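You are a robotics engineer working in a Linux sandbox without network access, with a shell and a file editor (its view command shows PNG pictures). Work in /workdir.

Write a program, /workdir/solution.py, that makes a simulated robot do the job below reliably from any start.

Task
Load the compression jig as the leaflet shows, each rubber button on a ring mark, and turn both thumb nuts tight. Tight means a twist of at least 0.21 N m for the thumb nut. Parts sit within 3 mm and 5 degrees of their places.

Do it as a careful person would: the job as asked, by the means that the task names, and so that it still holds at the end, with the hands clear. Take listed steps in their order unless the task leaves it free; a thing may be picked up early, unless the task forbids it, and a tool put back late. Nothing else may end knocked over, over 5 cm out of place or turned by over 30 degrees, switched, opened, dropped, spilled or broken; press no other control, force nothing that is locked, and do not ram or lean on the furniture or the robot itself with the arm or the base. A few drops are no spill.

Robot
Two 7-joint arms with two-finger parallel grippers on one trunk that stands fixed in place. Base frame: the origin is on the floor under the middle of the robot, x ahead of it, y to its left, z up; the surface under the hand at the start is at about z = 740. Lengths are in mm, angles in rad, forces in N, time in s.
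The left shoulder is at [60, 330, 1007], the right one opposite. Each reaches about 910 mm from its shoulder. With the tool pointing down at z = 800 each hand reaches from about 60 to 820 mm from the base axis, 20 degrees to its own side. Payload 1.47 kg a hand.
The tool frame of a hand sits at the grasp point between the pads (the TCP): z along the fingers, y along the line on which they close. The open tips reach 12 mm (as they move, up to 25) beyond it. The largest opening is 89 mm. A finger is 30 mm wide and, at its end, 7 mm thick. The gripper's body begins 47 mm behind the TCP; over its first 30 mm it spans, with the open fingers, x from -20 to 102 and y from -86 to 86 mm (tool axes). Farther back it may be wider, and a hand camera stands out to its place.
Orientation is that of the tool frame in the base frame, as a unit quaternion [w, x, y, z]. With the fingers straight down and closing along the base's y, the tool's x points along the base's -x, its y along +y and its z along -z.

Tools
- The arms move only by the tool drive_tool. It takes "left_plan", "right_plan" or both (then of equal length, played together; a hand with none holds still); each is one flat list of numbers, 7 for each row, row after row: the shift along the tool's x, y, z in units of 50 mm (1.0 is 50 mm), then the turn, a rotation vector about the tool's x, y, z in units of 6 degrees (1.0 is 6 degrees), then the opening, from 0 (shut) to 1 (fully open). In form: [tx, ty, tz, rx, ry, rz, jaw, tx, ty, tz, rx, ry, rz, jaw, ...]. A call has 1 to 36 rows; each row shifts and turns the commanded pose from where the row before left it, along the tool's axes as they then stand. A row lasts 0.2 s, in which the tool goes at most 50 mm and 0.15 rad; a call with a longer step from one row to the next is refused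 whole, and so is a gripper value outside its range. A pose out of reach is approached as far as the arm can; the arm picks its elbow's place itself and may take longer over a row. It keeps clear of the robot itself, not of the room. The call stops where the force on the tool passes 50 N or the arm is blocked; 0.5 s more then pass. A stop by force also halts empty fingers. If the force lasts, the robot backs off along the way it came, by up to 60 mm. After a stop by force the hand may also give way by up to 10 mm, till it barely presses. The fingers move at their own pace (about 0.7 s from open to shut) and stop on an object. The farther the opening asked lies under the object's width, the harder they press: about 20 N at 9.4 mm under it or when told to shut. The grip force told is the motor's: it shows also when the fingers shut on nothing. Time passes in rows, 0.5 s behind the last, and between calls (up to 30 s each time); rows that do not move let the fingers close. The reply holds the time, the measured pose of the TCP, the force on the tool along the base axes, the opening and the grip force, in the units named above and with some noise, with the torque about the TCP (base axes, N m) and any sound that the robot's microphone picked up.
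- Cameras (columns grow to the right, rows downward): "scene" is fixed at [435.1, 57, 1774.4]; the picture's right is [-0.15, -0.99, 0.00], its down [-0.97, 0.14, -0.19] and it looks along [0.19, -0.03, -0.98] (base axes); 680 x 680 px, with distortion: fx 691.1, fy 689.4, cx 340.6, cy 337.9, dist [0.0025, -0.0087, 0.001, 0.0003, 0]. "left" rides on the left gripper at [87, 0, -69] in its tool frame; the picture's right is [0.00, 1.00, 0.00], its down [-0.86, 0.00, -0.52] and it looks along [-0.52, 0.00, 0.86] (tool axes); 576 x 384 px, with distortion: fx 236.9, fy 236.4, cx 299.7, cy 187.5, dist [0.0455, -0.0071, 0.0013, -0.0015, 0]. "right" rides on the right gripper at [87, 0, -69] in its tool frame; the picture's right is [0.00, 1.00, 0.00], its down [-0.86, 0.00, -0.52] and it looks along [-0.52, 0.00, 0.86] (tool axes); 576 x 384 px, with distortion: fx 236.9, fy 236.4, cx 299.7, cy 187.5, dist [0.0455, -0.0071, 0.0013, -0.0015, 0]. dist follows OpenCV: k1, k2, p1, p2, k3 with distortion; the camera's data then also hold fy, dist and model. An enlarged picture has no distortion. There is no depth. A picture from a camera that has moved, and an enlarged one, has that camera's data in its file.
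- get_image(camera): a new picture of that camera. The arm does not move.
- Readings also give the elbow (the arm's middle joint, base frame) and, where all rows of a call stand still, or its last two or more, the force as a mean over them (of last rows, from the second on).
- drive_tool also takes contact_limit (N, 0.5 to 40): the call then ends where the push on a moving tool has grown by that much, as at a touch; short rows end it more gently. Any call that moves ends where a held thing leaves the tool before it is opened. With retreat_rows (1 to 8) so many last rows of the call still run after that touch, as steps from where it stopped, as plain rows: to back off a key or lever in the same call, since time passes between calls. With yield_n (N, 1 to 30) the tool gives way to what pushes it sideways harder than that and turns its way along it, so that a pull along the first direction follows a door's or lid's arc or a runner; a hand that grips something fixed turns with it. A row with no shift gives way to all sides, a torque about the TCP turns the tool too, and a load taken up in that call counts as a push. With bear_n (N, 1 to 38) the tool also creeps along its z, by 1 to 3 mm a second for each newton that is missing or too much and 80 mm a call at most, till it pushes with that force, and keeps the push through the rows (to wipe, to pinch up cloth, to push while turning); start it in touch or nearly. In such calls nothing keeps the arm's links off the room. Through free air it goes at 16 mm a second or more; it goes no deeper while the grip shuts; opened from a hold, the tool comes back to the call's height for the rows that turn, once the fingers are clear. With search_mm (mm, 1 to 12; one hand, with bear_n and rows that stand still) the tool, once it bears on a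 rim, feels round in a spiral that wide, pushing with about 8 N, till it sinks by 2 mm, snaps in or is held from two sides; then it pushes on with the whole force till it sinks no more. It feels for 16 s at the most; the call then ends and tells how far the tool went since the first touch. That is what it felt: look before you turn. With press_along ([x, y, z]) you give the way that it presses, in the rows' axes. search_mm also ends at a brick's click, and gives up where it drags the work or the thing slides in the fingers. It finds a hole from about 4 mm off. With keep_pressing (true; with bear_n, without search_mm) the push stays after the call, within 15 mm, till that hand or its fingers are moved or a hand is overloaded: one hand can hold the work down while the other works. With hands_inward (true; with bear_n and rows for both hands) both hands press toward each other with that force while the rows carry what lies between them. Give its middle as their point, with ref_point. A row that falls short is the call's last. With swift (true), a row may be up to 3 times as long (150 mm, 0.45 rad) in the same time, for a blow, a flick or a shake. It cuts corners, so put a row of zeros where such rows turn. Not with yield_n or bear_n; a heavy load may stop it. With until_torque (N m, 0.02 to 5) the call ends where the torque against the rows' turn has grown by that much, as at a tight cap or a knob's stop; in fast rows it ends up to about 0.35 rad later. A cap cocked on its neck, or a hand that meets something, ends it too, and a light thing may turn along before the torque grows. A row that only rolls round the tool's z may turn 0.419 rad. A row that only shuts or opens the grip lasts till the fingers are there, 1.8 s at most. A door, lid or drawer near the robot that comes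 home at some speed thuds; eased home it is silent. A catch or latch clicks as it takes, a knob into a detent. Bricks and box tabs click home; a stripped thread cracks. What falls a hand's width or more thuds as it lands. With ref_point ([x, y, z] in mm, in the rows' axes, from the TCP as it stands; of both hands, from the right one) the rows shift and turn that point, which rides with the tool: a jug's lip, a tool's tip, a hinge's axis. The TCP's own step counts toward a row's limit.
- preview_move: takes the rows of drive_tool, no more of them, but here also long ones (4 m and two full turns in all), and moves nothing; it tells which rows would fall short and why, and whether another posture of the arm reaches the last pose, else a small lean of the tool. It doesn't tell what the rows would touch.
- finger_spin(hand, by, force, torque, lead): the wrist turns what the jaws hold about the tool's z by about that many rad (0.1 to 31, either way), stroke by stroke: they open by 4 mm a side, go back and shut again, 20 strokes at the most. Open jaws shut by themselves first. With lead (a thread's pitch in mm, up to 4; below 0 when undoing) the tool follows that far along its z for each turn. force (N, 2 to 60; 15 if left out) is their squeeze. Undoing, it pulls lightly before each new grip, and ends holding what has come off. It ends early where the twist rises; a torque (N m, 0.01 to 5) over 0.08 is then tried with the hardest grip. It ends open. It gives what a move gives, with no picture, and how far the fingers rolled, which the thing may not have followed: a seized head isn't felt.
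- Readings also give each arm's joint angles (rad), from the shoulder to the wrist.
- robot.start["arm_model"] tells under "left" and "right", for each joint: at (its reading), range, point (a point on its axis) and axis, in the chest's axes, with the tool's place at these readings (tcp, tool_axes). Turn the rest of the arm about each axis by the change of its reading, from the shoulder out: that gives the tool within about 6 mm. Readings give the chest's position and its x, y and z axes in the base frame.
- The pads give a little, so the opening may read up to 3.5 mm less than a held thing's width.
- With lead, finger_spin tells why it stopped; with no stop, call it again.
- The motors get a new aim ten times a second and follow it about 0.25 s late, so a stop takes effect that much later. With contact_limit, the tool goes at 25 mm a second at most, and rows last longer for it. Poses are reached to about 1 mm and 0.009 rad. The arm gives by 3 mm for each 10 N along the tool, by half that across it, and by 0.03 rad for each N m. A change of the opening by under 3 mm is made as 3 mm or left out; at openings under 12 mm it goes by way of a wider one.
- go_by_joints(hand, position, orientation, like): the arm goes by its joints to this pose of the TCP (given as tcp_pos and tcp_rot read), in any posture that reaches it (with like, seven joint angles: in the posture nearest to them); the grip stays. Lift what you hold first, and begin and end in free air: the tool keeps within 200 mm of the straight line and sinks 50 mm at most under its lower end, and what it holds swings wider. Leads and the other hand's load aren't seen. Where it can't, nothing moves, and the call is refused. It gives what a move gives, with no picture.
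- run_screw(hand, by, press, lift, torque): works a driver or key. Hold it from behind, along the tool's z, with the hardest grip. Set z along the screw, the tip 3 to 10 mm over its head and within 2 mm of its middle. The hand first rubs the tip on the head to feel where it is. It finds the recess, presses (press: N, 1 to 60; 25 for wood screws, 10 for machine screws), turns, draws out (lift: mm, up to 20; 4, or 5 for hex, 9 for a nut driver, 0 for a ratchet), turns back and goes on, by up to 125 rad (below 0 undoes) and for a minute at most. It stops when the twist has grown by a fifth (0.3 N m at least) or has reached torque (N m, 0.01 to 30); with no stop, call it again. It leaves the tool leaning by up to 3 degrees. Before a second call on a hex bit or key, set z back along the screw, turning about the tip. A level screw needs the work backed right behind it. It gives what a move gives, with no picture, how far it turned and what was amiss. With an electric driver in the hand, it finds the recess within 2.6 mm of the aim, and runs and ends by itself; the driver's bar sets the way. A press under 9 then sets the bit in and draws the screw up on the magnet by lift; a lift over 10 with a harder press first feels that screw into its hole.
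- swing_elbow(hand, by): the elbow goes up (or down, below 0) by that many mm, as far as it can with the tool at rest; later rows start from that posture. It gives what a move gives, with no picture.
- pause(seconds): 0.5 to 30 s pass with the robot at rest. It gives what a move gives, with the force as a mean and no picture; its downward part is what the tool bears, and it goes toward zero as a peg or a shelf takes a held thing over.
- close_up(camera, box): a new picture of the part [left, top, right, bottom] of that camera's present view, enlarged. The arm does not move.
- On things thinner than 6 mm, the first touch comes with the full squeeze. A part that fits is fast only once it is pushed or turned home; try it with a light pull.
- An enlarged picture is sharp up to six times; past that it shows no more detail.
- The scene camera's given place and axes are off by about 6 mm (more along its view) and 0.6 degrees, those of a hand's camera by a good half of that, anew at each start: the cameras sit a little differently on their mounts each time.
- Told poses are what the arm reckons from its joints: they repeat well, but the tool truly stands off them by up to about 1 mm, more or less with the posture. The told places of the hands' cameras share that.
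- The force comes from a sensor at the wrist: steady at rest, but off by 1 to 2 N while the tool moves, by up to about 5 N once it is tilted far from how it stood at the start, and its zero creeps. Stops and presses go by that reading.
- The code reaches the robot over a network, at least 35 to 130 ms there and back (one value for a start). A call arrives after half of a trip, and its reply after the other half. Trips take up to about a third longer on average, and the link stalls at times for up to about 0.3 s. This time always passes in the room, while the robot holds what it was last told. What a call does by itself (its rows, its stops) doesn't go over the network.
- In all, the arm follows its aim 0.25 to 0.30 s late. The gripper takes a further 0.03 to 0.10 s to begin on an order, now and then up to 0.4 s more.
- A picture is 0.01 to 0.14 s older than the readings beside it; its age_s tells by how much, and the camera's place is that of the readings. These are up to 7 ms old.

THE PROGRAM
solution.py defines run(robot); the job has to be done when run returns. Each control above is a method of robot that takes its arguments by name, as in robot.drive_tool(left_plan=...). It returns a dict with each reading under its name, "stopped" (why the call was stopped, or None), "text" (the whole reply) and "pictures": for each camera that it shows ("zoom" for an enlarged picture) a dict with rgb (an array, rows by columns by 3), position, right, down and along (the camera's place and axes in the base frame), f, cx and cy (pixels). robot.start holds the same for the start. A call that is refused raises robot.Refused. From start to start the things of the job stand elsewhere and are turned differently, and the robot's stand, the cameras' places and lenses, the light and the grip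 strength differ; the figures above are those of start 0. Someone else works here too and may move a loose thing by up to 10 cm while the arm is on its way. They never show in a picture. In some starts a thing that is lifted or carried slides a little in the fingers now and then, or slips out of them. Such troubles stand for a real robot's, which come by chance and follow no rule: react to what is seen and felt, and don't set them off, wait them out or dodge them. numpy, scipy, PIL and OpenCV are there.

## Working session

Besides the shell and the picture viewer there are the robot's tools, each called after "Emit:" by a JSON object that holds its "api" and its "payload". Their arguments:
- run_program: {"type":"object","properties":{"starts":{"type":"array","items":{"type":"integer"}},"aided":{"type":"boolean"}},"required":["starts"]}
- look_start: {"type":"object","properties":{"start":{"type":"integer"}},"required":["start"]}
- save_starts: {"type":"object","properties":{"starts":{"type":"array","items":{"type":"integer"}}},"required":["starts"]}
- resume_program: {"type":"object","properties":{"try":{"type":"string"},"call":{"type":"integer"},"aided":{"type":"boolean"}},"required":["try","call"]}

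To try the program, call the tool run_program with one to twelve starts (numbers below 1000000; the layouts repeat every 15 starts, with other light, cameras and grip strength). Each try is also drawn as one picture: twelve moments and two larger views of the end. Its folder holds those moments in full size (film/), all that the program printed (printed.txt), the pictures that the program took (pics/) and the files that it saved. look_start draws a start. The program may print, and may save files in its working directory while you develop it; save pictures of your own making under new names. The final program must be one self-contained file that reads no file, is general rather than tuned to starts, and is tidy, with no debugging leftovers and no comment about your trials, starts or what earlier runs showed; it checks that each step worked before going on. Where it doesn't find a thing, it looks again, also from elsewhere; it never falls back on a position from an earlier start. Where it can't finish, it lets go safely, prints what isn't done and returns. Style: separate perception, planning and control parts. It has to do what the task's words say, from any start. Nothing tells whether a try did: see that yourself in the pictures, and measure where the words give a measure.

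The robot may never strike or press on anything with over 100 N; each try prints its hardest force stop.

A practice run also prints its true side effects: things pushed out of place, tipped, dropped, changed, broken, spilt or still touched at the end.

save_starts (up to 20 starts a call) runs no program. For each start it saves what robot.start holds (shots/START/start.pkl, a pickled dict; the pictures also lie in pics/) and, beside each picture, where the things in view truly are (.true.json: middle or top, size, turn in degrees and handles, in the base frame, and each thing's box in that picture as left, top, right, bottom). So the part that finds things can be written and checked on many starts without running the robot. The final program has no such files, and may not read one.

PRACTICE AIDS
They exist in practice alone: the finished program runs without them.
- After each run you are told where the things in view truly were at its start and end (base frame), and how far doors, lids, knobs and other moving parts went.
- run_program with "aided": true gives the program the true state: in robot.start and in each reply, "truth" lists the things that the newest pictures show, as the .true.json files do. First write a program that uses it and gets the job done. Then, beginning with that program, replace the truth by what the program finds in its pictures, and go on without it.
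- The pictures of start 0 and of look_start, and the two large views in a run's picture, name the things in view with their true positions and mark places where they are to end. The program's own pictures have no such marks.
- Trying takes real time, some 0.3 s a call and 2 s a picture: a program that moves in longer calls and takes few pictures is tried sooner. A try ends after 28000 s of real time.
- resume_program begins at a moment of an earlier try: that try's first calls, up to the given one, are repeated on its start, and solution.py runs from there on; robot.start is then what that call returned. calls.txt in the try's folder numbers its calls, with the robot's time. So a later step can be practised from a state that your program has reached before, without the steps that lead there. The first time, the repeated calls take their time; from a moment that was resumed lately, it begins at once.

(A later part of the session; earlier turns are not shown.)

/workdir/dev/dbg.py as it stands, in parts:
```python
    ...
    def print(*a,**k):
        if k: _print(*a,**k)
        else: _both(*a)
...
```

View /workdir/pics/a.png

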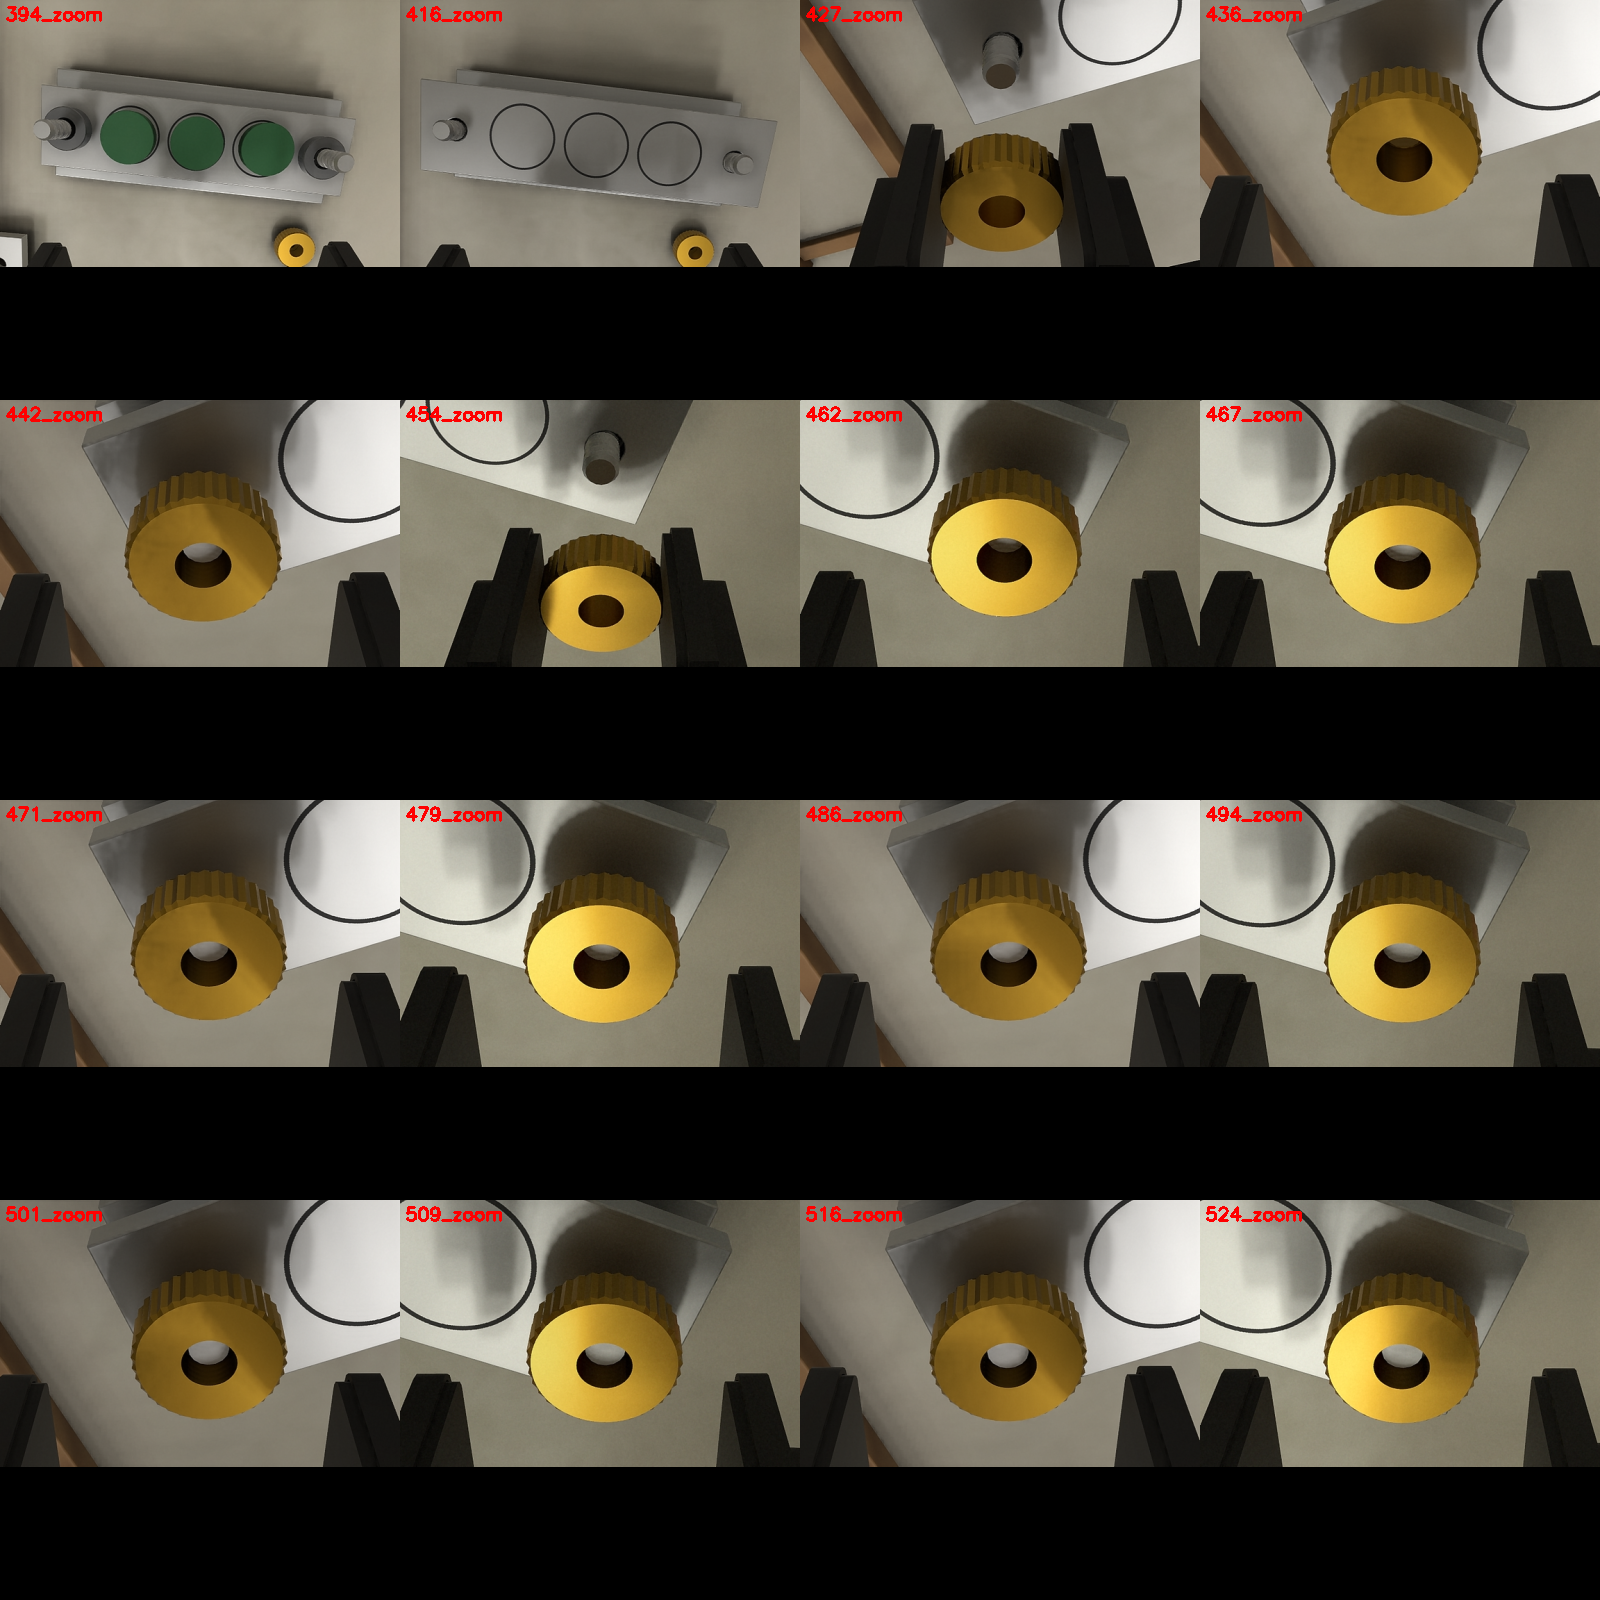

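```bash
cd /workdir; cat mk.sh; cat dev/dbg.py; cat dev/endb.py; cat dev/x6.py dev/x7.py dev/rs.py
```

```text
#!/bin/sh
cd /workdir; cat src/*.py dev/dbg.py "$@" > solution.py; python -m py_compile solution.py && python -m pyflakes solution.py 2>/dev/null | head


# ---- practice-only logging ----
import pickle as _pk, time as _time
np.set_printoptions(precision=2,suppress=True,linewidth=200)
_TR=[];_LOG=[];_N=[0];_F=open('log.txt','w');_T=[0]
def _p(*a): print(*a,file=_F,flush=True)
_print=print
def _both(*a): _print('#%d'%_N[0],*a);_p('!!',*a)
_call0=Link.call
def _call(self,name,**a):
    r=_call0(self,name,**a);_N[0]+=1
    if r.get('truth'): _TR.append((_N[0],name,r['truth']))
    if 'left_tcp_pos' in r and name not in('get_image','close_up'):
        sides=[k[:-5] for k in a if k.endswith('_plan')] or ([a['hand']] if 'hand' in a else ['left','right'])
        extra={k[:50]:str(v)[:230] for k,v in r.items() if k not in('text','pictures','truth','arm_model','time') and v is not None and not k.startswith(('left_','right_','chest')) and 'joints allow' not in k and not k.startswith(('stopped in','stops so','right hand out','left hand out'))}
        for h in sides:
            n=len(a.get(h+'_plan',[]))//7
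            _p('  #%d %s %s t%.0f n%d'%(_N[0],name[:5],h[0],r['time'],n),np.array(r[h+'_tcp_pos']),'F',r[h+'_force'],'T',r[h+'_wrist_torque'],'w',r[h+'_gripper_width'],r[h+'_finger_force'],'j4,7',r[h+'_joint angles'][2],r[h+'_joint angles'][6],{k:v for k,v in a.items() if not k.endswith('_plan')} or '',extra or '')
    return r
Link.call=_call
_look0=Hand.view
def _look(self,*a,**k):
    v=_look0(self,*a,**k)
    _LOG.append(dict(n=_N[0],side=self.side,rgb=np.nan_to_num(v.rgb).astype(np.uint8),white=self.white,told=(v.told.p,v.told.R),focal=v.focal,centre=v.centre,dist=v.dist,mount=self.mount,tool=(self.pose.p,self.pose.R),width=self.width,args=[]))
    _p('  #%d look %s f%.0f'%(_N[0],self.side[0],v.focal[0]))
    return v
Hand.view=_look
def _plain(x):
    if isinstance(x,Pose): return ('Pose',x.p,x.R)
    if isinstance(x,Thing): return ('Thing',x.kind,x.pose.p,x.pose.R)
    if isinstance(x,list): return [_plain(y) for y in x]
    if isinstance(x,Grid): return ('Grid',np.array(x.middle),x.half,x.step)
    if isinstance(x,tuple) and x and isinstance(x[0],Circle): return ('Circles',[(c.along,c.radius,c.look) for c in x])
    return x
_depth=[0]
def _spy(name,show):
    f=globals()[name]
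    def g(*a,**k):
        _depth[0]+=1
        try: r=f(*a,**k)
        finally: _depth[0]-=1
        if not _depth[0]:
            _p('    =',name,*show(a,r))
            if _LOG and isinstance(a[0],View) and not isinstance(a[0],Mosaic): _LOG[-1]['args'].append((name,[_plain(x) for x in a[1:]]))
        return r
    globals()[name]=g
def _d(g,p): return (g.inverse()@p).p,np.degrees(turn_vector(g.R.T@p.R))
def _ts(ts): return ' '.join('%s(%.0f,%.0f)%.2f'%(t.kind[:3],*t.p[:2],t.score) for t in ts)
def _m(m): return [None] if not m else ['%s %s(%d,%d)>(%d,%d) l%d h%d/%d d%d r%.1f/%.1f'%(m.side[0],m.thing.kind,*m.thing.p[:2],*m.goal.p[:2],m.lean,m.take.heading,m.put.heading,m.take.draw,m.take.room,m.put.room)]
_spy('locate_marks',lambda a,r:(r[0].p,*_d(a[1],r[0]),'q%.2f'%r[1]))
_spy('locate_round_part',lambda a,r:(a[1],r[0].p,*_d(a[2],r[0]),'q%.2f'%r[1]))
_spy('locate_jig',lambda a,r:(r[0].p,'%.1f'%r[0].yaw,*_d(a[1],r[0]),'q%.2f'%r[1]))
_spy('locate_held_part',lambda a,r:(a[1].kind,r[0].p,*_d(a[1].pose,r[0]),'q%.2f'%r[1]))
_spy('locate_plate',lambda a,r:(r.p,*_d(a[1],r.pose),'q%.2f'%r.score,r.blank) if r else (None,))
_spy('confirm_hint',lambda a,r:(_ts([a[1]]),r and r.p))
_spy('locate_stud',lambda a,r:(r[0],r[0]-a[1],'q%.2f'%r[1]))
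_spy('locate_resting',lambda a,r:(r.kind,r.p,'tilt %.0f yaw %.0f q%.2f'%(r.pose.tilt,bearing(r.pose.R[:,2]),r.score)))
_spy('locate_upright',lambda a,r:(_ts([r[0]] if r[0] else []),'|',_ts(r[1])))
_spy('locate_tumbled',lambda a,r:(a[1].kind,a[1].p,)+((r.middle,'tilt %.0f yaw %.0f q%.2f'%(r.pose.tilt,bearing(r.pose.R[:,2]),r.score)) if r else (None,)))
_spy('plan_pluck',lambda a,r:(r[0],*[(s.p,round(s.heading),s.lean) for s in r[1:] if s]))
_spy('plan_topple',lambda a,r:(r[0],*[(s.p,round(s.heading),s.lean) for s in (r[1] or [])[1:4:2]]))
_spy('find_hints',lambda a,r:(_ts(r),))
_spy('spacer_score',lambda a,r:('q%.2f'%r,))
_spy('find_kind',lambda a,r:(_ts(r),))
_spy('find_round_parts',lambda a,r:(_ts(r),))
_spy('survey_bench',lambda a,r:(_ts(r.things),'| %d hints'%len(r.hints),_ts(r.hints[:3])))
_spy('calibrate_mount',lambda a,r:(r[0][:3],r[0][3:]*1000,r[1].p,r[1].yaw,r[2]))
_spy('plan_filling',lambda a,r:_m(r));_spy('plan_aside',lambda a,r:_m(r));_spy('plan_drag',lambda a,r:(r,))
_JOB=[]
_init0=Job.__init__
def _init(self,robot): _init0(self,robot);_JOB.append(self)
Job.__init__=_init
_run0=run
def run(robot):
    global print
    t=_time.time()
    def print(*a,**k):
        if k: _print(*a,**k)
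        else: _both(*a)
    try: _run0(robot)
    finally:
        _pk.dump(_LOG,open('log.pkl','wb'));_pk.dump(_TR,open('truth.pkl','wb'));_print('real %.0f s, cpu %.0f s'%(_time.time()-t,_time.process_time()))
import pickle,sys,glob,numpy as np
for d in sorted(glob.glob(sys.argv[1])):
    try: T=pickle.load(open(d+'/truth.pkl','rb'))
    except Exception: continue
    res=[]
    for n,name,t in T:
        if name!='finger_spin': continue
        jig=[x for x in t if 'jig base' in x['name']]
        if not jig: continue
        c=np.array(jig[0]['centre']);a=np.radians(jig[0]['yaw']);u=np.array([np.cos(a),np.sin(a)])
        pl={round((x['centre'][2]-772)/20.3):x for x in t if 'steel plate' in x['name']}
        e=[]
        for x in t:
            if 'button' in x['name']:
                p=np.array(x['centre'][:2])-c[:2]
                e.append(min(np.linalg.norm(p-k*38*u) for k in(-1,0,1)))
        if e: res.append('%.1f(%d)'%(max(e),len(e)))
    if res: print(d[5:],' '.join(res))

# stop once the present layer is loaded
def _proceed(self):
    b=self.bench
    if not hasattr(self,'_lv'): self._lv=b.level
    self.fill_all(spacer_slots(self._lv)+(button_slots(self._lv) if self._lv==1 else []))
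    self.park_both()
Job.proceed=_proceed

TWIST=0.24
"""rs.py RUN:CALL:LEVEL ... -> dev/x_state.py : job state for a resume at a moment with empty hands (picked by the start's time)."""
import sys,re,json,glob,zlib,base64,pickle,numpy as np
exec(open('/workdir/dev/h1.py').read())
num=lambda s:[float(x) for x in re.findall(r'-?\d+\.?\d*',s)]
out=[]
for arg in sys.argv[1:]:
    run,call,level=arg.split(':');call=int(call)
    d='/workdir/runs/'+run
    n=0;jig=base=cal=None;mounts={};side=None;t=0
    for l in open(d+'/log.txt'):
        m=re.match(r'  #(\d+)',l)
        if m: n=int(m.group(1))
        if n>call: break
        m=re.match(r'  #\d+ \w+ \w t(\d+)',l)
        if m: t=int(m.group(1))
        m=re.match(r'  #\d+ look (\w)',l)
        if m: side={'l':'left','r':'right'}[m.group(1)]
        if base is None and 'survey_bench' in l: base=num(re.search(r'bas\([^)]*\)',l).group(0))
        if 'calibrate_mount' in l:
            v=num(l);mounts[side]=v[:3]+[x/1000 for x in v[3:6]];cal=v[6:10];jig=cal
        if '= locate_jig' in l and float(l.split('q')[-1])>.4: jig=num(l)[:4]
    ks=sorted(int(f.split('/')[-1][:-10]) for f in glob.glob(d+'/pics/*_zoom.json'))
    k=ks[0];v0=scene(run,k);mt=np.zeros(6);mt[:3]=v0.told.R.T@np.array([cal[0]-base[0],cal[1]-base[1],0])
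    b=Bench();b.jig=Pose.level([*cal[:2],756.],cal[3]);b.adopt(survey_bench(Mosaic([pic(run,k),pic(run,k+1)],mt),WORK_AREA));b.take_stock()
    blob=base64.b64encode(zlib.compress(pickle.dumps((b.ground,b.foreign)))).decode()
    out.append(dict(t=t,blob=blob,mounts=mounts,jig=jig,shift=[cal[0]-base[0],cal[1]-base[1],0],level=int(level)))
open('/workdir/dev/x_state.py','w').write('\n_STS='+repr(out)+'''
_init1=Job.__init__
class _R:
    def __init__(s,r):
        s.r=r;P={k:r.get_image(camera=k)['pictures'][k] for k in('left','right','scene')}
        s.start=dict(r.pause(seconds=0.5));s.start['pictures']=P
    def __getattr__(s,k): return getattr(s.r,k)
def _init2(self,robot):
    r=_R(robot);_init1(self,r)
    _ST=min(_STS,key=lambda s:abs(s['t']-r.start['time']))
    for s,m in _ST['mounts'].items():
        hand=self.hands[s];hand.mount=np.array(m);hand.calibrated=True
        hand.opening=0.0 if hand.reading('finger_force')>5 else hand.width
    self.scene_mount[:3]=View(self.link.lenses['scene']).told.R.T@np.array(_ST['shift'],float)
    self.bench.jig=Pose.level([*_ST['jig'][:2],756.0],_ST['jig'][3])
    for k in range(_ST['level']): self.bench.filled|=set(spacer_slots(k)+button_slots(k)+[Slot('plate',k)])
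    import zlib,base64
    self.bench.ground,self.bench.foreign=_pk.loads(zlib.decompress(base64.b64decode(_ST['blob'])))
    self.free_hands()
    for hand in self.hands.values(): hand.white=bench_colour(self.sight_jig(hand),self.bench.jig.p)
    self.ready=True;self.setbacks=2
Job.__init__=_init2
''')
```

```bash
cd /workdir; cat src/e_ctrl.py
```

```text
# ---------------------------------------------------------------------------
# Control
# ---------------------------------------------------------------------------


class Setback(Exception):
    """A step did not work out; the job looks again and retries."""


class Link:
    """The robot, with its newest readings."""

    def __init__(self, robot):
        self.robot = robot
        self.readings = robot.start
        self.lenses = robot.start["pictures"]

    def call(self, name, **arguments):
        try:
            reply = getattr(self.robot, name)(**arguments)
        except self.robot.Refused as refusal:
            raise Setback(f"{name} was refused: {refusal}") from refusal
        if "left_tcp_pos" in reply:
            self.readings = reply
        return reply

    def drive(self, plans, **options):
        """Play rows for one hand or both; tells whether they ran to their end."""
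        length = max(map(len, plans.values()))
        for first in range(0, length, 36):
            chunks = {}
            for side, rows in plans.items():
                padded = rows + [[0.0] * 6 + rows[-1][6:]] * (length - len(rows))
                chunks[side + "_plan"] = [float(value) for row in padded[first:first + 36] for value in row]
            if self.call("drive_tool", **chunks, **options)["stopped"]:
                return False
        return True

    def picture(self, camera):
        return self.call("get_image", camera=camera)["pictures"][camera]

    def close_up(self, camera, whole, points):
        """An enlarged picture of the points, given a view of the camera's whole picture."""
        pixels = whole.project(points)
        size = np.array(whole.rgb.shape[1::-1], float)
        half = size * np.clip((np.ptp(pixels, axis=0) / size).max(), 1 / 6, 1.0) / 2
        middle = np.clip((pixels.min(0) + pixels.max(0)) / 2, half, size - half)
        box = np.clip([*(middle - half), *(middle + half)], 0, [*size, *size])
        return self.call("close_up", camera=camera, box=[float(value) for value in box])["pictures"]["zoom"]


class Hand:
    """One arm with its gripper and its camera."""

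    def __init__(self, link, side):
        self.link, self.side = link, side
        self.opening = WIDE_OPEN
        self.held = None                # the thing in the jaws, in the tool's frame
        self.mount = np.zeros(6)
        self.white = None               # the bench's colour in this camera
        self.calibrated = False
        self.lens = self.pose.inverse() @ View(link.lenses[side]).told

    def reading(self, name):
        return self.link.readings[f"{self.side}_{name}"]

    @property
    def pose(self):
        w, x, y, z = self.reading("tcp_rot")
        return Pose(np.array(self.reading("tcp_pos"), float), Rotation.from_quat([x, y, z, w]).as_matrix())

    @property
    def stance(self):
        """The present stance, its heading counted the way the wrist is wound."""
        pose = self.pose
        wound = np.degrees(self.reading("joint angles")[6]) * (1 if self.side == "left" else -1)
        rough = outward(self.side, pose.p) + wound
        heading = rough + wrap(bearing(pose.R[:, 1]) + 90 - rough)
        return Stance(pose.p, heading, float(np.degrees(np.arctan2(pose.R[2, 0], -pose.R[2, 2]))))

    @property
    def width(self):
        return self.reading("gripper_width")

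    @property
    def force(self):
        return np.array(self.reading("force"), float)

    @property
    def load(self):
        """The held thing in the room."""
        return Thing(self.held.kind, self.pose @ self.held.pose)

    @property
    def boxes(self):
        if self.held:
            return np.concatenate([hand_boxes(self.width), held_boxes(self.held)])
        return np.concatenate([hand_boxes(self.width), hand_boxes(self.opening)])

    def grips(self, width):
        return self.opening == 0 and -4.0 < self.width - width < 2.5

    def check_hold(self):
        if self.held and not self.grips(width_of(self.held.kind)):
            raise Setback(f"the {self.held.kind} part has left the {self.side} hand")

    def still_rows(self, count):
        return [[0.0] * 6 + [self.opening / WIDE_OPEN]] * count

    def rows(self, stances, step):
        """Rows that lead from the present pose through the stances, at most step mm each."""
        way = [self.stance] + list(stances)
        lengths = [max(np.linalg.norm(b.p - a.p) / step, np.hypot(b.heading - a.heading, b.lean - a.lean) / 7.5, 1e-6)
                   for a, b in zip(way, way[1:])]
        marks = np.concatenate([[0], np.cumsum(lengths)])
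        rows, last = [], self.pose
        for mark in np.linspace(0, marks[-1], int(np.ceil(marks[-1])) + 1)[1:]:
            leg = min(np.searchsorted(marks, mark) - 1, len(lengths) - 1)
            pose = way[leg].toward(way[leg + 1], (mark - marks[leg]) / lengths[leg]).pose
            change = last.inverse() @ pose
            rows.append([*(change.p / 50), *(np.degrees(turn_vector(change.R)) / 6), self.opening / WIDE_OPEN])
            last = pose
        return rows

    def shift_rows(self, shift, step):
        count = int(np.ceil(np.linalg.norm(shift) / step)) or 1
        return [[*(self.pose.R.T @ shift / count / 50), 0, 0, 0, self.opening / WIDE_OPEN]] * count

    def follow(self, stances, step=36.0):
        """Go through the stances in free air, and come to rest."""
        finished = self.link.drive({self.side: self.rows(stances, step) + self.still_rows(2)})
        self.check_hold()
        if not finished or np.linalg.norm(self.pose.p - stances[-1].p) > 8:
            raise Setback(f"the {self.side} hand did not get to its place")

    def rise(self, height, step=16.0):
        self.follow([within_reach(self.side, self.stance.shifted(UP * height), 2.0)], step)

    def feel_to(self, place, step, limit):
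        """Go to a place until something pushes back; tells how far above it the tool ends."""
        self.link.drive({self.side: self.shift_rows(place - self.pose.p, step)}, contact_limit=limit)
        self.check_hold()
        return self.pose.p[2] - place[2]

    def raise_elbow(self):
        """Keep to one posture, since the arm's own error changes with the elbow's place."""
        self.link.call("swing_elbow", hand=self.side, by=200.0)
        self.check_hold()

    def seek_stud(self):
        """Bear down with the held part and feel round; tells whether it sank over a stud."""
        plan = {self.side + "_plan": self.still_rows(1)[0] * 2}
        down = [float(value) for value in -self.pose.R[2]]
        reply = self.link.call("drive_tool", **plan, bear_n=5.0, search_mm=4.0, press_along=down)
        self.check_hold()
        return "sank" in (reply["stopped"] or "")

    def lower_to(self, floor, step, limit):
        """Lower the held part's underside to a height; tells how far above it the part ends."""
        return self.feel_to(self.pose.p + UP * (floor - self.load.floor), step, limit)

    def set_opening(self, opening):
        self.opening = opening
        self.link.drive({self.side: self.still_rows(1)})

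    def let_go(self):
        kind, self.held = self.held.kind, None
        self.set_opening(open_for(kind))

    def view(self, points=None):
        """A view from the hand's camera, placed by the tool's reading; enlarged round the points, if given."""
        told = self.pose @ self.lens
        if points is None:
            picture = self.link.picture(self.side)
        else:
            whole = View(self.link.lenses[self.side], self.mount).stand_at(told)
            picture = self.link.close_up(self.side, whole, points)
        view = View(picture, self.mount)
        return view.stand_at(Pose(told.p, view.told.R))

    def look(self, points=None):
        """A view from the hand's camera with the fingers blanked."""
        view = self.view(points)
        view.hide(finger_solids(self.pose, self.width, 1.2 if self.calibrated else 5.0))
        return view
```

```bash
cd /workdir; cat > dev/probe.py <<'E'
import numpy as np
def show(tag, r):
    t=r.get('truth') or []
    print(tag, 't', r.get('time'))
    for x in t:
        if any(k in x['name'] for k in ('button','plate','nut','base')):
            print('   ', x['name'], np.round(x['centre'],1), {k:v for k,v in x.items() if k not in('name','centre','box','size','handles','top')})
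def run(robot):
    show('start', robot.start)
    for c in ('scene','left','right'):
        show(c, robot.get_image(camera=c))
E
cp dev/probe.py solution.py
```

```text
(no output)
```

Emit:
{"api": "resume_program", "payload": {"try": "044_start6012", "call": 452, "aided": true}}

```text
start 6012: the program ran to its end; ended at 1068 s after 3 calls; force stops 0; side effects: none; picture: runs/045_start6012/film.png
truly, at the start (base frame, mm): jig base middle [758.0, -15.0, 785.0], turned -90.0 degrees; rubber button middle [561.0, -192.0, 746.0], turned -72.0 degrees; rubber button middle [816.0, -226.0, 746.0], turned -61.0 degrees; rubber button middle [628.0, -179.0, 746.0], turned -104.0 degrees; spacer ring middle [520.0, 2.0, 745.0], turned -93.0 degrees; spacer ring middle [601.0, 67.0, 745.0], turned -70.0 degrees; steel plate middle [609.0, 210.0, 758.0], turned -89.0 degrees; rubber button middle [635.0, -230.0, 746.0], turned -73.0 degrees; rubber button middle [718.0, -296.0, 746.0], turned -100.0 degrees; rubber button middle [751.0, -149.0, 746.0], turned -96.0 degrees; spacer ring middle [550.0, 51.0, 745.0], turned -66.0 degrees; spacer ring middle [624.0, 5.0, 745.0], turned -95.0 degrees; steel plate middle [689.0, 211.0, 758.0], turned -89.0 degrees; rubber button middle [604.0, -292.0, 746.0], turned -57.0 degrees; rubber button middle [687.0, -166.0, 746.0], turned -80.0 degrees; rubber button middle [746.0, -227.0, 746.0], turned -115.0 degrees
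truly, at the end (base frame, mm): jig base middle [720.0, -1.0, 785.0], turned -90.0 degrees; steel plate middle [721.0, -1.0, 813.0], turned -90.0 degrees; steel plate middle [721.0, -1.0, 772.0], turned -90.0 degrees; steel plate middle [720.0, -1.0, 793.0], turned -90.0 degrees; thumb nut middle [720.0, -73.0, 827.0], turned 101.0 degrees; thumb nut middle [720.0, 71.0, 826.0], turned -131.0 degrees; leaflet middle [966.0, 18.0, 873.0], turned -94.0 degrees; plate rest middle [688.0, 211.0, 747.0], turned -89.0 degrees; locking pin middle [600.0, -460.0, 748.0], turned -90.0 degrees
 {'yaw': -134.0, 'tilt': 0, 'foot_top_z': [756.0, 768.0]}
    steel plate [721.  -1. 813.] {'yaw': -90.0, 'tilt': 0, 'foot_top_z': [809.0, 817.0]}
    rubber button [720.  36. 782.] {'yaw': 3.0, 'tilt': 0, 'foot_top_z': [776.0, 789.0]}
    rubber button [721.  -2. 782.] {'yaw': -30.0, 'tilt': 0, 'foot_top_z': [776.0, 789.0]}
    rubber button [721. -40. 782.] {'yaw': -17.0, 'tilt': 0, 'foot_top_z': [776.0, 789.0]}
    steel plate [721.  -1. 772.] {'yaw': -90.0, 'tilt': 0, 'foot_top_z': [768.0, 776.0]}
    rubber button [719.  36. 803.] {'yaw': 22.0, 'tilt': 0, 'foot_top_z': [797.0, 809.0]}
    rubber button [720.  -1. 803.] {'yaw': -20.0, 'tilt': 0, 'foot_top_z': [797.0, 809.0]}
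    rubber button [722. -40. 803.] {'yaw': -55.0, 'tilt': 0, 'foot_top_z': [797.0, 809.0]}
left t None
    jig base [720.  -1. 785.] {'yaw': -90.0, 'tilt': 0, 'foot_top_z': [740.0, 830.0]}
    rubber button [721.  37. 762.] {'yaw': -12.0, 'tilt': 0, 'foot_top_z': [756.0, 768.0]}
    rubber button [720.  -1. 762.] {'yaw': -1.0, 'tilt': 0, 'foot_top_z': [756.0, 768.0]}
    rubber button [721. -38. 762.] {'yaw': -134.0, 'tilt': 0, 'foot_top_z': [756.0, 768.0]}
    steel plate [721.  -1. 813.] {'yaw': -90.0, 'tilt': 0, 'foot_top_z': [809.0, 817.0]}
    rubber button [720.  36. 782.] {'yaw': 3.0, 'tilt': 0, 'foot_top_z': [776.0, 789.0]}
    rubber button [721.  -2. 782.] {'yaw': -30.0, 'tilt': 0, 'foot_top_z': [776.0, 789.0]}
    rubber button [721. -40. 782.] {'yaw': -17.0, 'tilt': 0, 'foot_top_z': [776.0, 789.0]}
    steel plate [721.  -1. 772.] {'yaw': -90.0, 'tilt': 0, 'foot_top_z': [768.0, 776.0]}
    rubber button [719.  36. 803.] {'yaw': 22.0, 'tilt': 0, 'foot_top_z': [797.0, 809.0]}
    rubber button [720.  -1. 803.] {'yaw': -20.0, 'tilt': 0, 'foot_top_z': [797.0, 809.0]}
    rubber button [722. -40. 803.] {'yaw': -55.0, 'tilt': 0, 'foot_top_z': [797.0, 809.0]}
right t None
    jig base [720.  -1. 785.] {'yaw': -90.0, 'tilt': 0, 'foot_top_z': [740.0, 830.0]}
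    steel plate [721.  -1. 813.] {'yaw': -90.0, 'tilt': 0, 'foot_top_z': [809.0, 817.0]}
    steel plate [721.  -1. 772.] {'yaw': -90.0, 'tilt': 0, 'foot_top_z': [768.0, 776.0]}
    steel plate [720.  -1. 793.] {'yaw': -90.0, 'tilt': 0, 'foot_top_z': [789.0, 797.0]}
    thumb nut [720. -73. 827.] {'yaw': 101.0, 'tilt': 0, 'foot_top_z': [819.0, 836.0]}
    thumb nut [720.  71. 826.] {'yaw': -131.0, 'tilt': 0, 'foot_top_z': [817.0, 834.0]}
    plate rest [688. 211. 747.] {'yaw': -89.0, 'tilt': 0, 'foot_top_z': [740.0, 754.0]}
```

```bash
cd /workdir; cat > dev/probe.py <<'E'
import numpy as np
def run(robot):
    seen={}
    for c in ('scene','left','right'):
        for x in robot.get_image(camera=c).get('truth') or []:
            if any(k in x['name'] for k in ('button','steel plate','nut')):
                seen[(x['name'],tuple(x['centre']))]=x
    for (n,c),x in sorted(seen.items(), key=lambda kv:(kv[0][1][2],kv[0][1][1])):
        print(n[:12],c,x['yaw'],x['tilt'],x['foot_top_z'])
E
cp dev/probe.py solution.py; ls runs | tail -3
```

```text
044_start6022
044_start6023
045_start6012
```

Emit:
{"api": "resume_program", "payload": {"try": "044_start6012", "call": 466, "aided": true}}

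```text
start 6012: the program ran to its end; ended at 1132 s after 3 calls; force stops 0; side effects: none; picture: runs/046_start6012/film.png
truly, at the start (base frame, mm): jig base middle [758.0, -15.0, 785.0], turned -90.0 degrees; rubber button middle [561.0, -192.0, 746.0], turned -72.0 degrees; rubber button middle [816.0, -226.0, 746.0], turned -61.0 degrees; rubber button middle [628.0, -179.0, 746.0], turned -104.0 degrees; spacer ring middle [520.0, 2.0, 745.0], turned -93.0 degrees; spacer ring middle [601.0, 67.0, 745.0], turned -70.0 degrees; steel plate middle [609.0, 210.0, 758.0], turned -89.0 degrees; rubber button middle [635.0, -230.0, 746.0], turned -73.0 degrees; rubber button middle [718.0, -296.0, 746.0], turned -100.0 degrees; rubber button middle [751.0, -149.0, 746.0], turned -96.0 degrees; spacer ring middle [550.0, 51.0, 745.0], turned -66.0 degrees; spacer ring middle [624.0, 5.0, 745.0], turned -95.0 degrees; steel plate middle [689.0, 211.0, 758.0], turned -89.0 degrees; rubber button middle [604.0, -292.0, 746.0], turned -57.0 degrees; rubber button middle [687.0, -166.0, 746.0], turned -80.0 degrees; rubber button middle [746.0, -227.0, 746.0], turned -115.0 degrees
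truly, at the end (base frame, mm): jig base middle [720.0, -1.0, 785.0], turned -90.0 degrees; steel plate middle [720.0, -1.0, 813.0], turned -90.0 degrees; steel plate middle [721.0, -1.0, 772.0], turned -90.0 degrees; steel plate middle [720.0, -1.0, 793.0], turned -90.0 degrees; thumb nut middle [720.0, -73.0, 827.0], turned -40.0 degrees; thumb nut middle [720.0, 71.0, 825.0], turned -29.0 degrees; leaflet middle [966.0, 18.0, 873.0], turned -94.0 degrees; plate rest middle [688.0, 211.0, 747.0], turned -89.0 degrees; locking pin middle [600.0, -460.0, 748.0], turned -90.0 degrees
steel plate (721.0, -1.0, 772.0) -90.0 0 [768.0, 776.0]
steel plate (720.0, -1.0, 793.0) -90.0 0 [788.0, 797.0]
steel plate (720.0, -1.0, 813.0) -90.0 1 [808.0, 818.0]
thumb nut (720.0, 71.0, 825.0) -29.0 0 [816.0, 834.0]
thumb nut (720.0, -73.0, 827.0) -40.0 0 [818.0, 835.0]
```

```bash
cd /workdir; sed -n 1,330p src/d_plan.py
```

```text
# ---------------------------------------------------------------------------
# Planning
# ---------------------------------------------------------------------------

SHOULDERS = {"left": np.array([60.0, 330.0, 1007.0]), "right": np.array([60.0, -330.0, 1007.0])}
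ARM_SPAN = 649.0                        # shoulder to wrist, stretched
WRIST_BACK, WRIST_ASIDE = 247.0, 76.0   # the wrist's place, seen from the TCP
WIDE_OPEN = 89.0
FINGER_WIDTH = 30.0
CAMERA_AT = np.array([87.0, 0.0, -69.0])
CAMERA_SLANT = 31.2                     # of its view against the fingers
WRIST_TURN = 120.0                      # either way from straight outward
CROSS_REACH = 520.0                     # sideways from the shoulder
LEANS = tuple(np.arange(0.0, 33.0, 4.0))
FLIP_LEANS = (64.0, -19.0)              # between these, the hand and its camera stay clear of the bench
PLUCK_OPENING = 42.0                    # takes a round part whichever way it lies
OFF_CENTRE = 20.0                       # leaves room on a plate for the other hand
MEETING = np.array([580.0, 0.0, 950.0])     # where a plate passes from hand to hand
PLATE_DRAWS = (0.0, 6.0, 12.0, 18.0)
JAW_PLAY = 5.0                          # between an open finger and the part
LEAST_MARGIN, NUT_MARGIN = 5.0, 8.0     # of the arm's reach
LEAST_ROOM, FAIR_ROOM, AMPLE_ROOM = 1.5, 4.0, 8.0


@dataclass(frozen=True, eq=False)
class Stance:
    """A tool pose with the jaws level: the camera's side faces the heading, and the fingers lean that way."""
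    p: np.ndarray
    heading: float
    lean: float

    @property
    def pose(self):
        ahead, lean = unit(self.heading), np.radians(self.lean)
        x = ahead * np.cos(lean) + UP * np.sin(lean)
        z = ahead * np.sin(lean) - UP * np.cos(lean)
        return Pose(self.p, np.column_stack([x, unit(self.heading - 90), z]))

    def shifted(self, shift):
        return replace(self, p=self.p + shift)

    def toward(self, other, share):
        return Stance(*(a + share * (b - a) for a, b in
                        ((self.p, other.p), (self.heading, other.heading), (self.lean, other.lean))))


def outward(side, point):
    """The bearing of a point from a shoulder."""
    return bearing(point - SHOULDERS[side])


def reach_margin(side, stance):
    """How far the arm is from being stretched."""
    axis = stance.pose.R[:, 2]
    line = stance.p - WRIST_BACK * axis - SHOULDERS[side]
    along = line @ axis
    return ARM_SPAN - float(np.hypot(np.linalg.norm(line - along * axis) - WRIST_ASIDE, along))


def can_reach(side, stances, margin=LEAST_MARGIN):
    return all(reach_margin(side, stance) > margin and abs(stance.p[1] - SHOULDERS[side][1]) < CROSS_REACH
               and abs(stance.heading - outward(side, stance.p)) < WRIST_TURN for stance in stances)


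def within_reach(side, stance, margin=5.0):
    """The stance, drawn toward the shoulder as far as the arm needs."""
    while reach_margin(side, stance) < margin and apart(stance.p, SHOULDERS[side]) > 300:
        stance = stance.shifted(-2.0 * unit(outward(side, stance.p)))
    return stance


def hand_boxes(opening):
    """The hand as boxes (low corner, high corner) in the tool's frame."""
    tip, gap = tip_length(opening), opening / 2
    finger = [((-15, gap, tip - 44), (15, gap + 7, tip)),
              ((-10, gap, tip - 44), (10, gap + 14, tip - 7)),
              ((-15, gap, -36), (15, gap + 30, tip - 40)),
              ((-15, gap, -80), (15, gap + 52, -30))]
    mirrored = [((x0, -y1, z0), (x1, -y0, z1)) for (x0, y0, z0), (x1, y1, z1) in finger]
    body = [((-22, -50, -80), (22, 50, -47)), ((-38, -52, -200), (38, 52, -80)),
            ((-58, -18, -124), (-30, 18, -80)), ((30, -16, -130), (112, 16, -65))]
    return np.array(finger + mirrored + body, float)


def finger_solids(tool, opening, margin):
    """Corners of the fingers and their links, as they stand before the hand's camera."""
    tip, gap = tip_length(opening), opening / 2 - margin
    wide = 15.0 + margin
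    outlines = [[(gap, tip + margin), (gap + 7 + 2 * margin, tip + margin), (gap, tip - 44), (gap + 9, tip - 44)],
                [(gap + 5, tip - 7), (gap + 15 + 2 * margin, tip - 7), (gap, -45), (gap + 19 + 2 * margin, tip - 42)],
                [(gap, tip - 42), (gap + 19 + 2 * margin, tip - 40), (gap + 56, -45), (gap - 2, -45)]]
    return [tool.to_world([(x, sign * y, z) for x in (-half, half) for y, z in outline])
            for outline, half in zip(outlines, (wide, wide - 4, wide)) for sign in (-1, 1)]


def held_boxes(held):
    """A held thing as boxes in the tool's frame."""
    half = width_of(held.kind) / 2
    cuts = np.linspace(-0.5, 0.5, 5) * PLATE_SIZE[0] if held.kind == "plate" else (-half, half)
    pieces = [held.pose.to_world([(x, y, z) for x in ends for y in (-half, half) for z in (0, -height_of(held.kind))])
              for ends in zip(cuts, cuts[1:])]
    return np.array([(corners.min(0), corners.max(0)) for corners in pieces])


def column(point, radius, low, high):
    """Points on an upright cylinder."""
    levels = np.linspace(high, low, int((high - low) / 6) + 2)
    return np.concatenate([arc(at_height(point, z), radius, count=int(radius) + 5) for z in levels])


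def surroundings(thing, radius=36.0):
    """Points round a small part, to frame an enlarged picture of it."""
    return column(thing.p, radius, thing.floor, thing.floor + 30)


def slab(pose, size):
    """Points on the top and the sides of a box whose top's middle has this pose."""
    x, y = (np.linspace(-side / 2, side / 2, int(side / 7) + 2) for side in size[:2])
    top = np.array([(a, b, 0.0) for a in x for b in y])
    rim = top[(abs(top[:, 0]) == x[-1]) | (abs(top[:, 1]) == y[-1])]
    return pose.to_world(np.concatenate([top] + [rim - UP * z for z in np.arange(7.0, size[2], 7.0)]))


def outside_slab(pose, size, points):
    """Level distance of points from a box's outline; zero inside."""
    return np.linalg.norm(np.maximum(abs(pose.to_local(points)[..., :2]) - np.array(size[:2]) / 2, 0), axis=-1)


def outside_thing(thing, points):
    if thing.kind == "plate":
        return outside_slab(thing.pose, PLATE_SIZE, points)
    return np.linalg.norm((points - thing.p)[..., :2], axis=-1) - SHAPES[thing.kind].radius


def thing_points(thing):
    if thing.kind == "plate":
        return slab(thing.pose, (*PLATE_SIZE[:2], min(thing.p[2] - TABLE, 22.0)))
    top = thing.p[2] if thing.score else thing.floor + width_of(thing.kind)
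    return column(thing.p, SHAPES[thing.kind].radius, thing.floor + 4, top)


def clearance(stance, boxes, points):
    """The least distance from the points to boxes in the tool's frame; below zero inside them."""
    local = stance.pose.to_local(points).astype(np.float32)
    low, high = boxes.astype(np.float32).transpose(1, 0, 2)
    local = local[((local > low.min(0) - 20) & (local < high.max(0) + 20)).all(1), None]
    if not len(local):
        return 20.0
    beyond = np.maximum(low - local, local - high)
    squares = (np.maximum(beyond, 0) ** 2).sum(-1).min()
    return float(min(np.sqrt(squares), 20.0) if squares > 0 else beyond.max(-1).min())


def near(points, place, radius):
    return points[np.hypot(*(points[:, :2] - place[:2]).T) < radius]


@dataclass(frozen=True)
class Slot:
    """A part's place in the jig; level counts the plates under it."""
    kind: str
    level: int
    along: float = 0.0

    @property
    def side(self):
        return "left" if self.along > 0 else "right"


def spacer_slots(level):
    return [Slot("spacer", level, stud) for stud in STUDS]


def button_slots(level):
    return [Slot(LAYERS[level], level, mark) for mark in MARKS]


NUT_SLOTS = {"left": Slot("nut", len(LAYERS), STUDS[1]), "right": Slot("nut", len(LAYERS), STUDS[0])}


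class Bench:
    """What is known of the bench: the jig, what is in it, and what lies about."""

    def __init__(self):
        self.jig = None                 # the base's top; its x axis runs from the right stud to the left
        self.filled = set()
        self.gaps = {}                  # between a nut and the top plate, by its slot
        self.loose = []
        self.hints = []                 # of parts on the jig's top layer
        self.survey = None
        self.foreign = np.zeros((0, 3))
        self.ground = False             # the survey's cells where the bench is bare, but for round parts
        self.mishaps = []               # (place, heading) of grips that failed
        self.doubted = {}               # things that were not borne out, with what was there instead, if anything

    @property
    def level(self):
        return sum(slot.kind == "plate" for slot in self.filled)

    def deck(self, level):
        return self.jig.shifted(UP * level * LAYER_HEIGHT)

    def seat(self, slot):
        """A part as it sits in its slot."""
        height = LAYER_HEIGHT if slot.kind == "plate" else height_of(slot.kind) + self.gaps.get(slot, 0.0)
        return Thing(slot.kind, Pose(self.deck(slot.level).along(slot.along, height), self.jig.R))

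    def stud_end(self, along):
        return self.jig.along(along, STUD_LENGTH)

    def on_jig(self, thing):
        return outside_slab(self.jig, BASE_SIZE, thing.p) < 5

    def lying(self, kind):
        return [thing for thing in self.loose if thing.kind == kind]

    def strays(self):
        """The loose parts that lie on top of the jig."""
        return [thing for thing in self.loose if self.on_jig(thing) and thing.floor > TABLE + 5]

    def wanting(self, kind):
        """How many parts of a kind are not in the jig yet."""
        return KIT[kind] - sum(slot.kind == kind for slot in self.filled)

    def points(self, without=None):
        """Points on all that a hand has to keep clear of."""
        parts = [self.foreign] + [thing_points(thing) for thing in self.loose if thing is not without]
        if self.jig is not None:
            parts.append(slab(self.jig, BASE_SIZE))
            parts += [column(end, STUD_RADIUS, self.jig.p[2], end[2]) for end in map(self.stud_end, STUDS)]
            parts += [thing_points(self.seat(slot)) for slot in self.filled]
        return np.concatenate(parts)

    def amended(self, thing):
        """A thing as closer looks have shown it, or None."""
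        for seen, instead in self.doubted.items():
            thing = instead if thing and thing.among([seen], 6.0) else thing
        return thing

    def lacks(self, kind):
        return len(self.lying(kind)) < self.wanting(kind)

    def adopt(self, survey):
        """Take the loose parts from a survey, the clearest first."""
        self.survey = survey
        seen = [thing for thing in survey.things if not self.on_jig(thing)]
        things = [thing for thing in self.strays() if thing.score]
        things += sorted(filter(None, map(self.amended, seen)), key=lambda thing: -thing.score)
        things += [hint for hint in filter(None, map(self.amended, self.hints)) if not hint.among(things, 20.0)]
        self.loose = [thing for kind in KIT
                      for thing in [thing for thing in things if thing.kind == kind][:self.wanting(kind)]]

    def beside(self, things, distance):
        """The survey's cells that lie within a distance of any of the things."""
        ground = self.survey.grid.points(TABLE)
        cells = np.zeros(self.survey.grid.shape, bool)
        for thing in things:
            cells |= outside_thing(thing, ground) < distance
        return cells

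    def newly_covered(self):
        """The survey's cells where the bench was bare at first and something unknown covers it now."""
        off_jig = outside_slab(self.jig, BASE_SIZE, self.survey.grid.points(TABLE)) > 12
        known = self.loose + [thing for thing in self.survey.things if thing.kind == "plate"]
        return self.ground & ~self.survey.bare & ~self.beside(known, 14.0) & off_jig

    def take_stock(self):
        """On the untouched bench, what the survey shows beside the kit is foreign, and is taken to be tall."""
        survey = self.survey
        surplus = [thing for thing in survey.things if thing.kind in SHAPES and thing not in self.loose]
        self.doubted.update(dict.fromkeys(surplus))
        ground = survey.grid.points(TABLE)
        unknown = np.maximum.accumulate(survey.bare, axis=0) & ~survey.bare
        unknown &= outside_slab(self.jig, BASE_SIZE, ground) > 22
        for thing in self.loose:
            unknown &= outside_thing(thing, ground) > (40 if thing.kind == "plate" else 14)
        depth = ndimage.distance_transform_edt(ndimage.binary_opening(unknown, iterations=8)) * survey.grid.step
        ground[..., 2] += np.minimum(1.7 * depth + 10, 140)
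        self.foreign = ground[::7, ::7][depth[::7, ::7] > 4]
        self.ground = survey.bare | self.beside([thing for thing in self.loose if thing.kind in SHAPES], 22.0)


def grasp_stance(thing, heading, lean, draw=0.0):
    """Where the tool holds a part, with its finger tips just clear of what the part stands on.

    With draw, the tool stands so much nearer to the robot, and the closing jaws draw the part there.
    """
    axes = Stance(np.zeros(3), heading, lean).pose.R
    if thing.kind == "plate" and thing.floor > TABLE + RACK_HEIGHT - 4:
        aside, depth = 0.0, PLATE_SIZE[2] + 1.0
    else:
        aside = min(7.0, 0.35 * lean)
        spare = 4.0 if thing.kind == "nut" else 1.6
        room = thing.p[2] - TABLE if thing.kind == "plate" else height_of(thing.kind)
        depth = room - spare - (FINGER_WIDTH / 2 - aside) * np.sin(np.radians(lean))
    tip = thing.p - UP * depth + aside * axes[:, 0] - draw * np.sign(axes[0, 1]) * axes[:, 1]
    tip -= OFF_CENTRE * thing.blank * unit(heading)
    return Stance(tip - tip_length(width_of(thing.kind)) * axes[:, 2], heading, lean)


def gripped(thing, stance):
    """A thing in the tool's frame, once the jaws have centred and squared it."""
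    normal = thing.pose.R[:, 2]
    pitch = np.arctan2(normal @ unit(stance.heading), normal[2])
    held = stance.pose.inverse() @ Pose.level(thing.p, stance.heading)
    return replace(thing, pose=Pose(held.p * [1, 0, 1], held.R @ turn([0.0, pitch, 0.0])))


def carrying(held, top, heading):
    """The stance in which a held thing is level, with its top's middle at top."""
    normal = held.pose.R[:, 2]
    stance = Stance(np.zeros(3), heading, float(np.degrees(np.arctan2(normal[0], -normal[2]))))
    return stance.shifted(top - (stance.pose @ held.pose).p)


def camera_stance(side, target, heading, lean, distance, slant=CAMERA_SLANT - 8.0):
    """A stance from which the hand's camera sees the target, clear of the fingers."""
    axes = Stance(np.zeros(3), heading, lean).pose.R
    sight = np.array([-np.sin(np.radians(slant)), 0.0, np.cos(np.radians(slant))])
    return within_reach(side, Stance(target - axes @ (CAMERA_AT + distance * sight), heading, lean), 10.0)


def parking(side, eye, area):
    """A place of rest beside the robot where the arm hides as little of the area as can be from the eye."""
    sights = area.points(TABLE)[::20, ::20].reshape(-1, 3) - eye
    sights /= np.linalg.norm(sights, axis=1)[:, None]
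    sign = np.sign(SHOULDERS[side][1])

    def hidden(place):
        hand = np.linspace(place + UP * 40, place + UP * 265, 8) - eye
```

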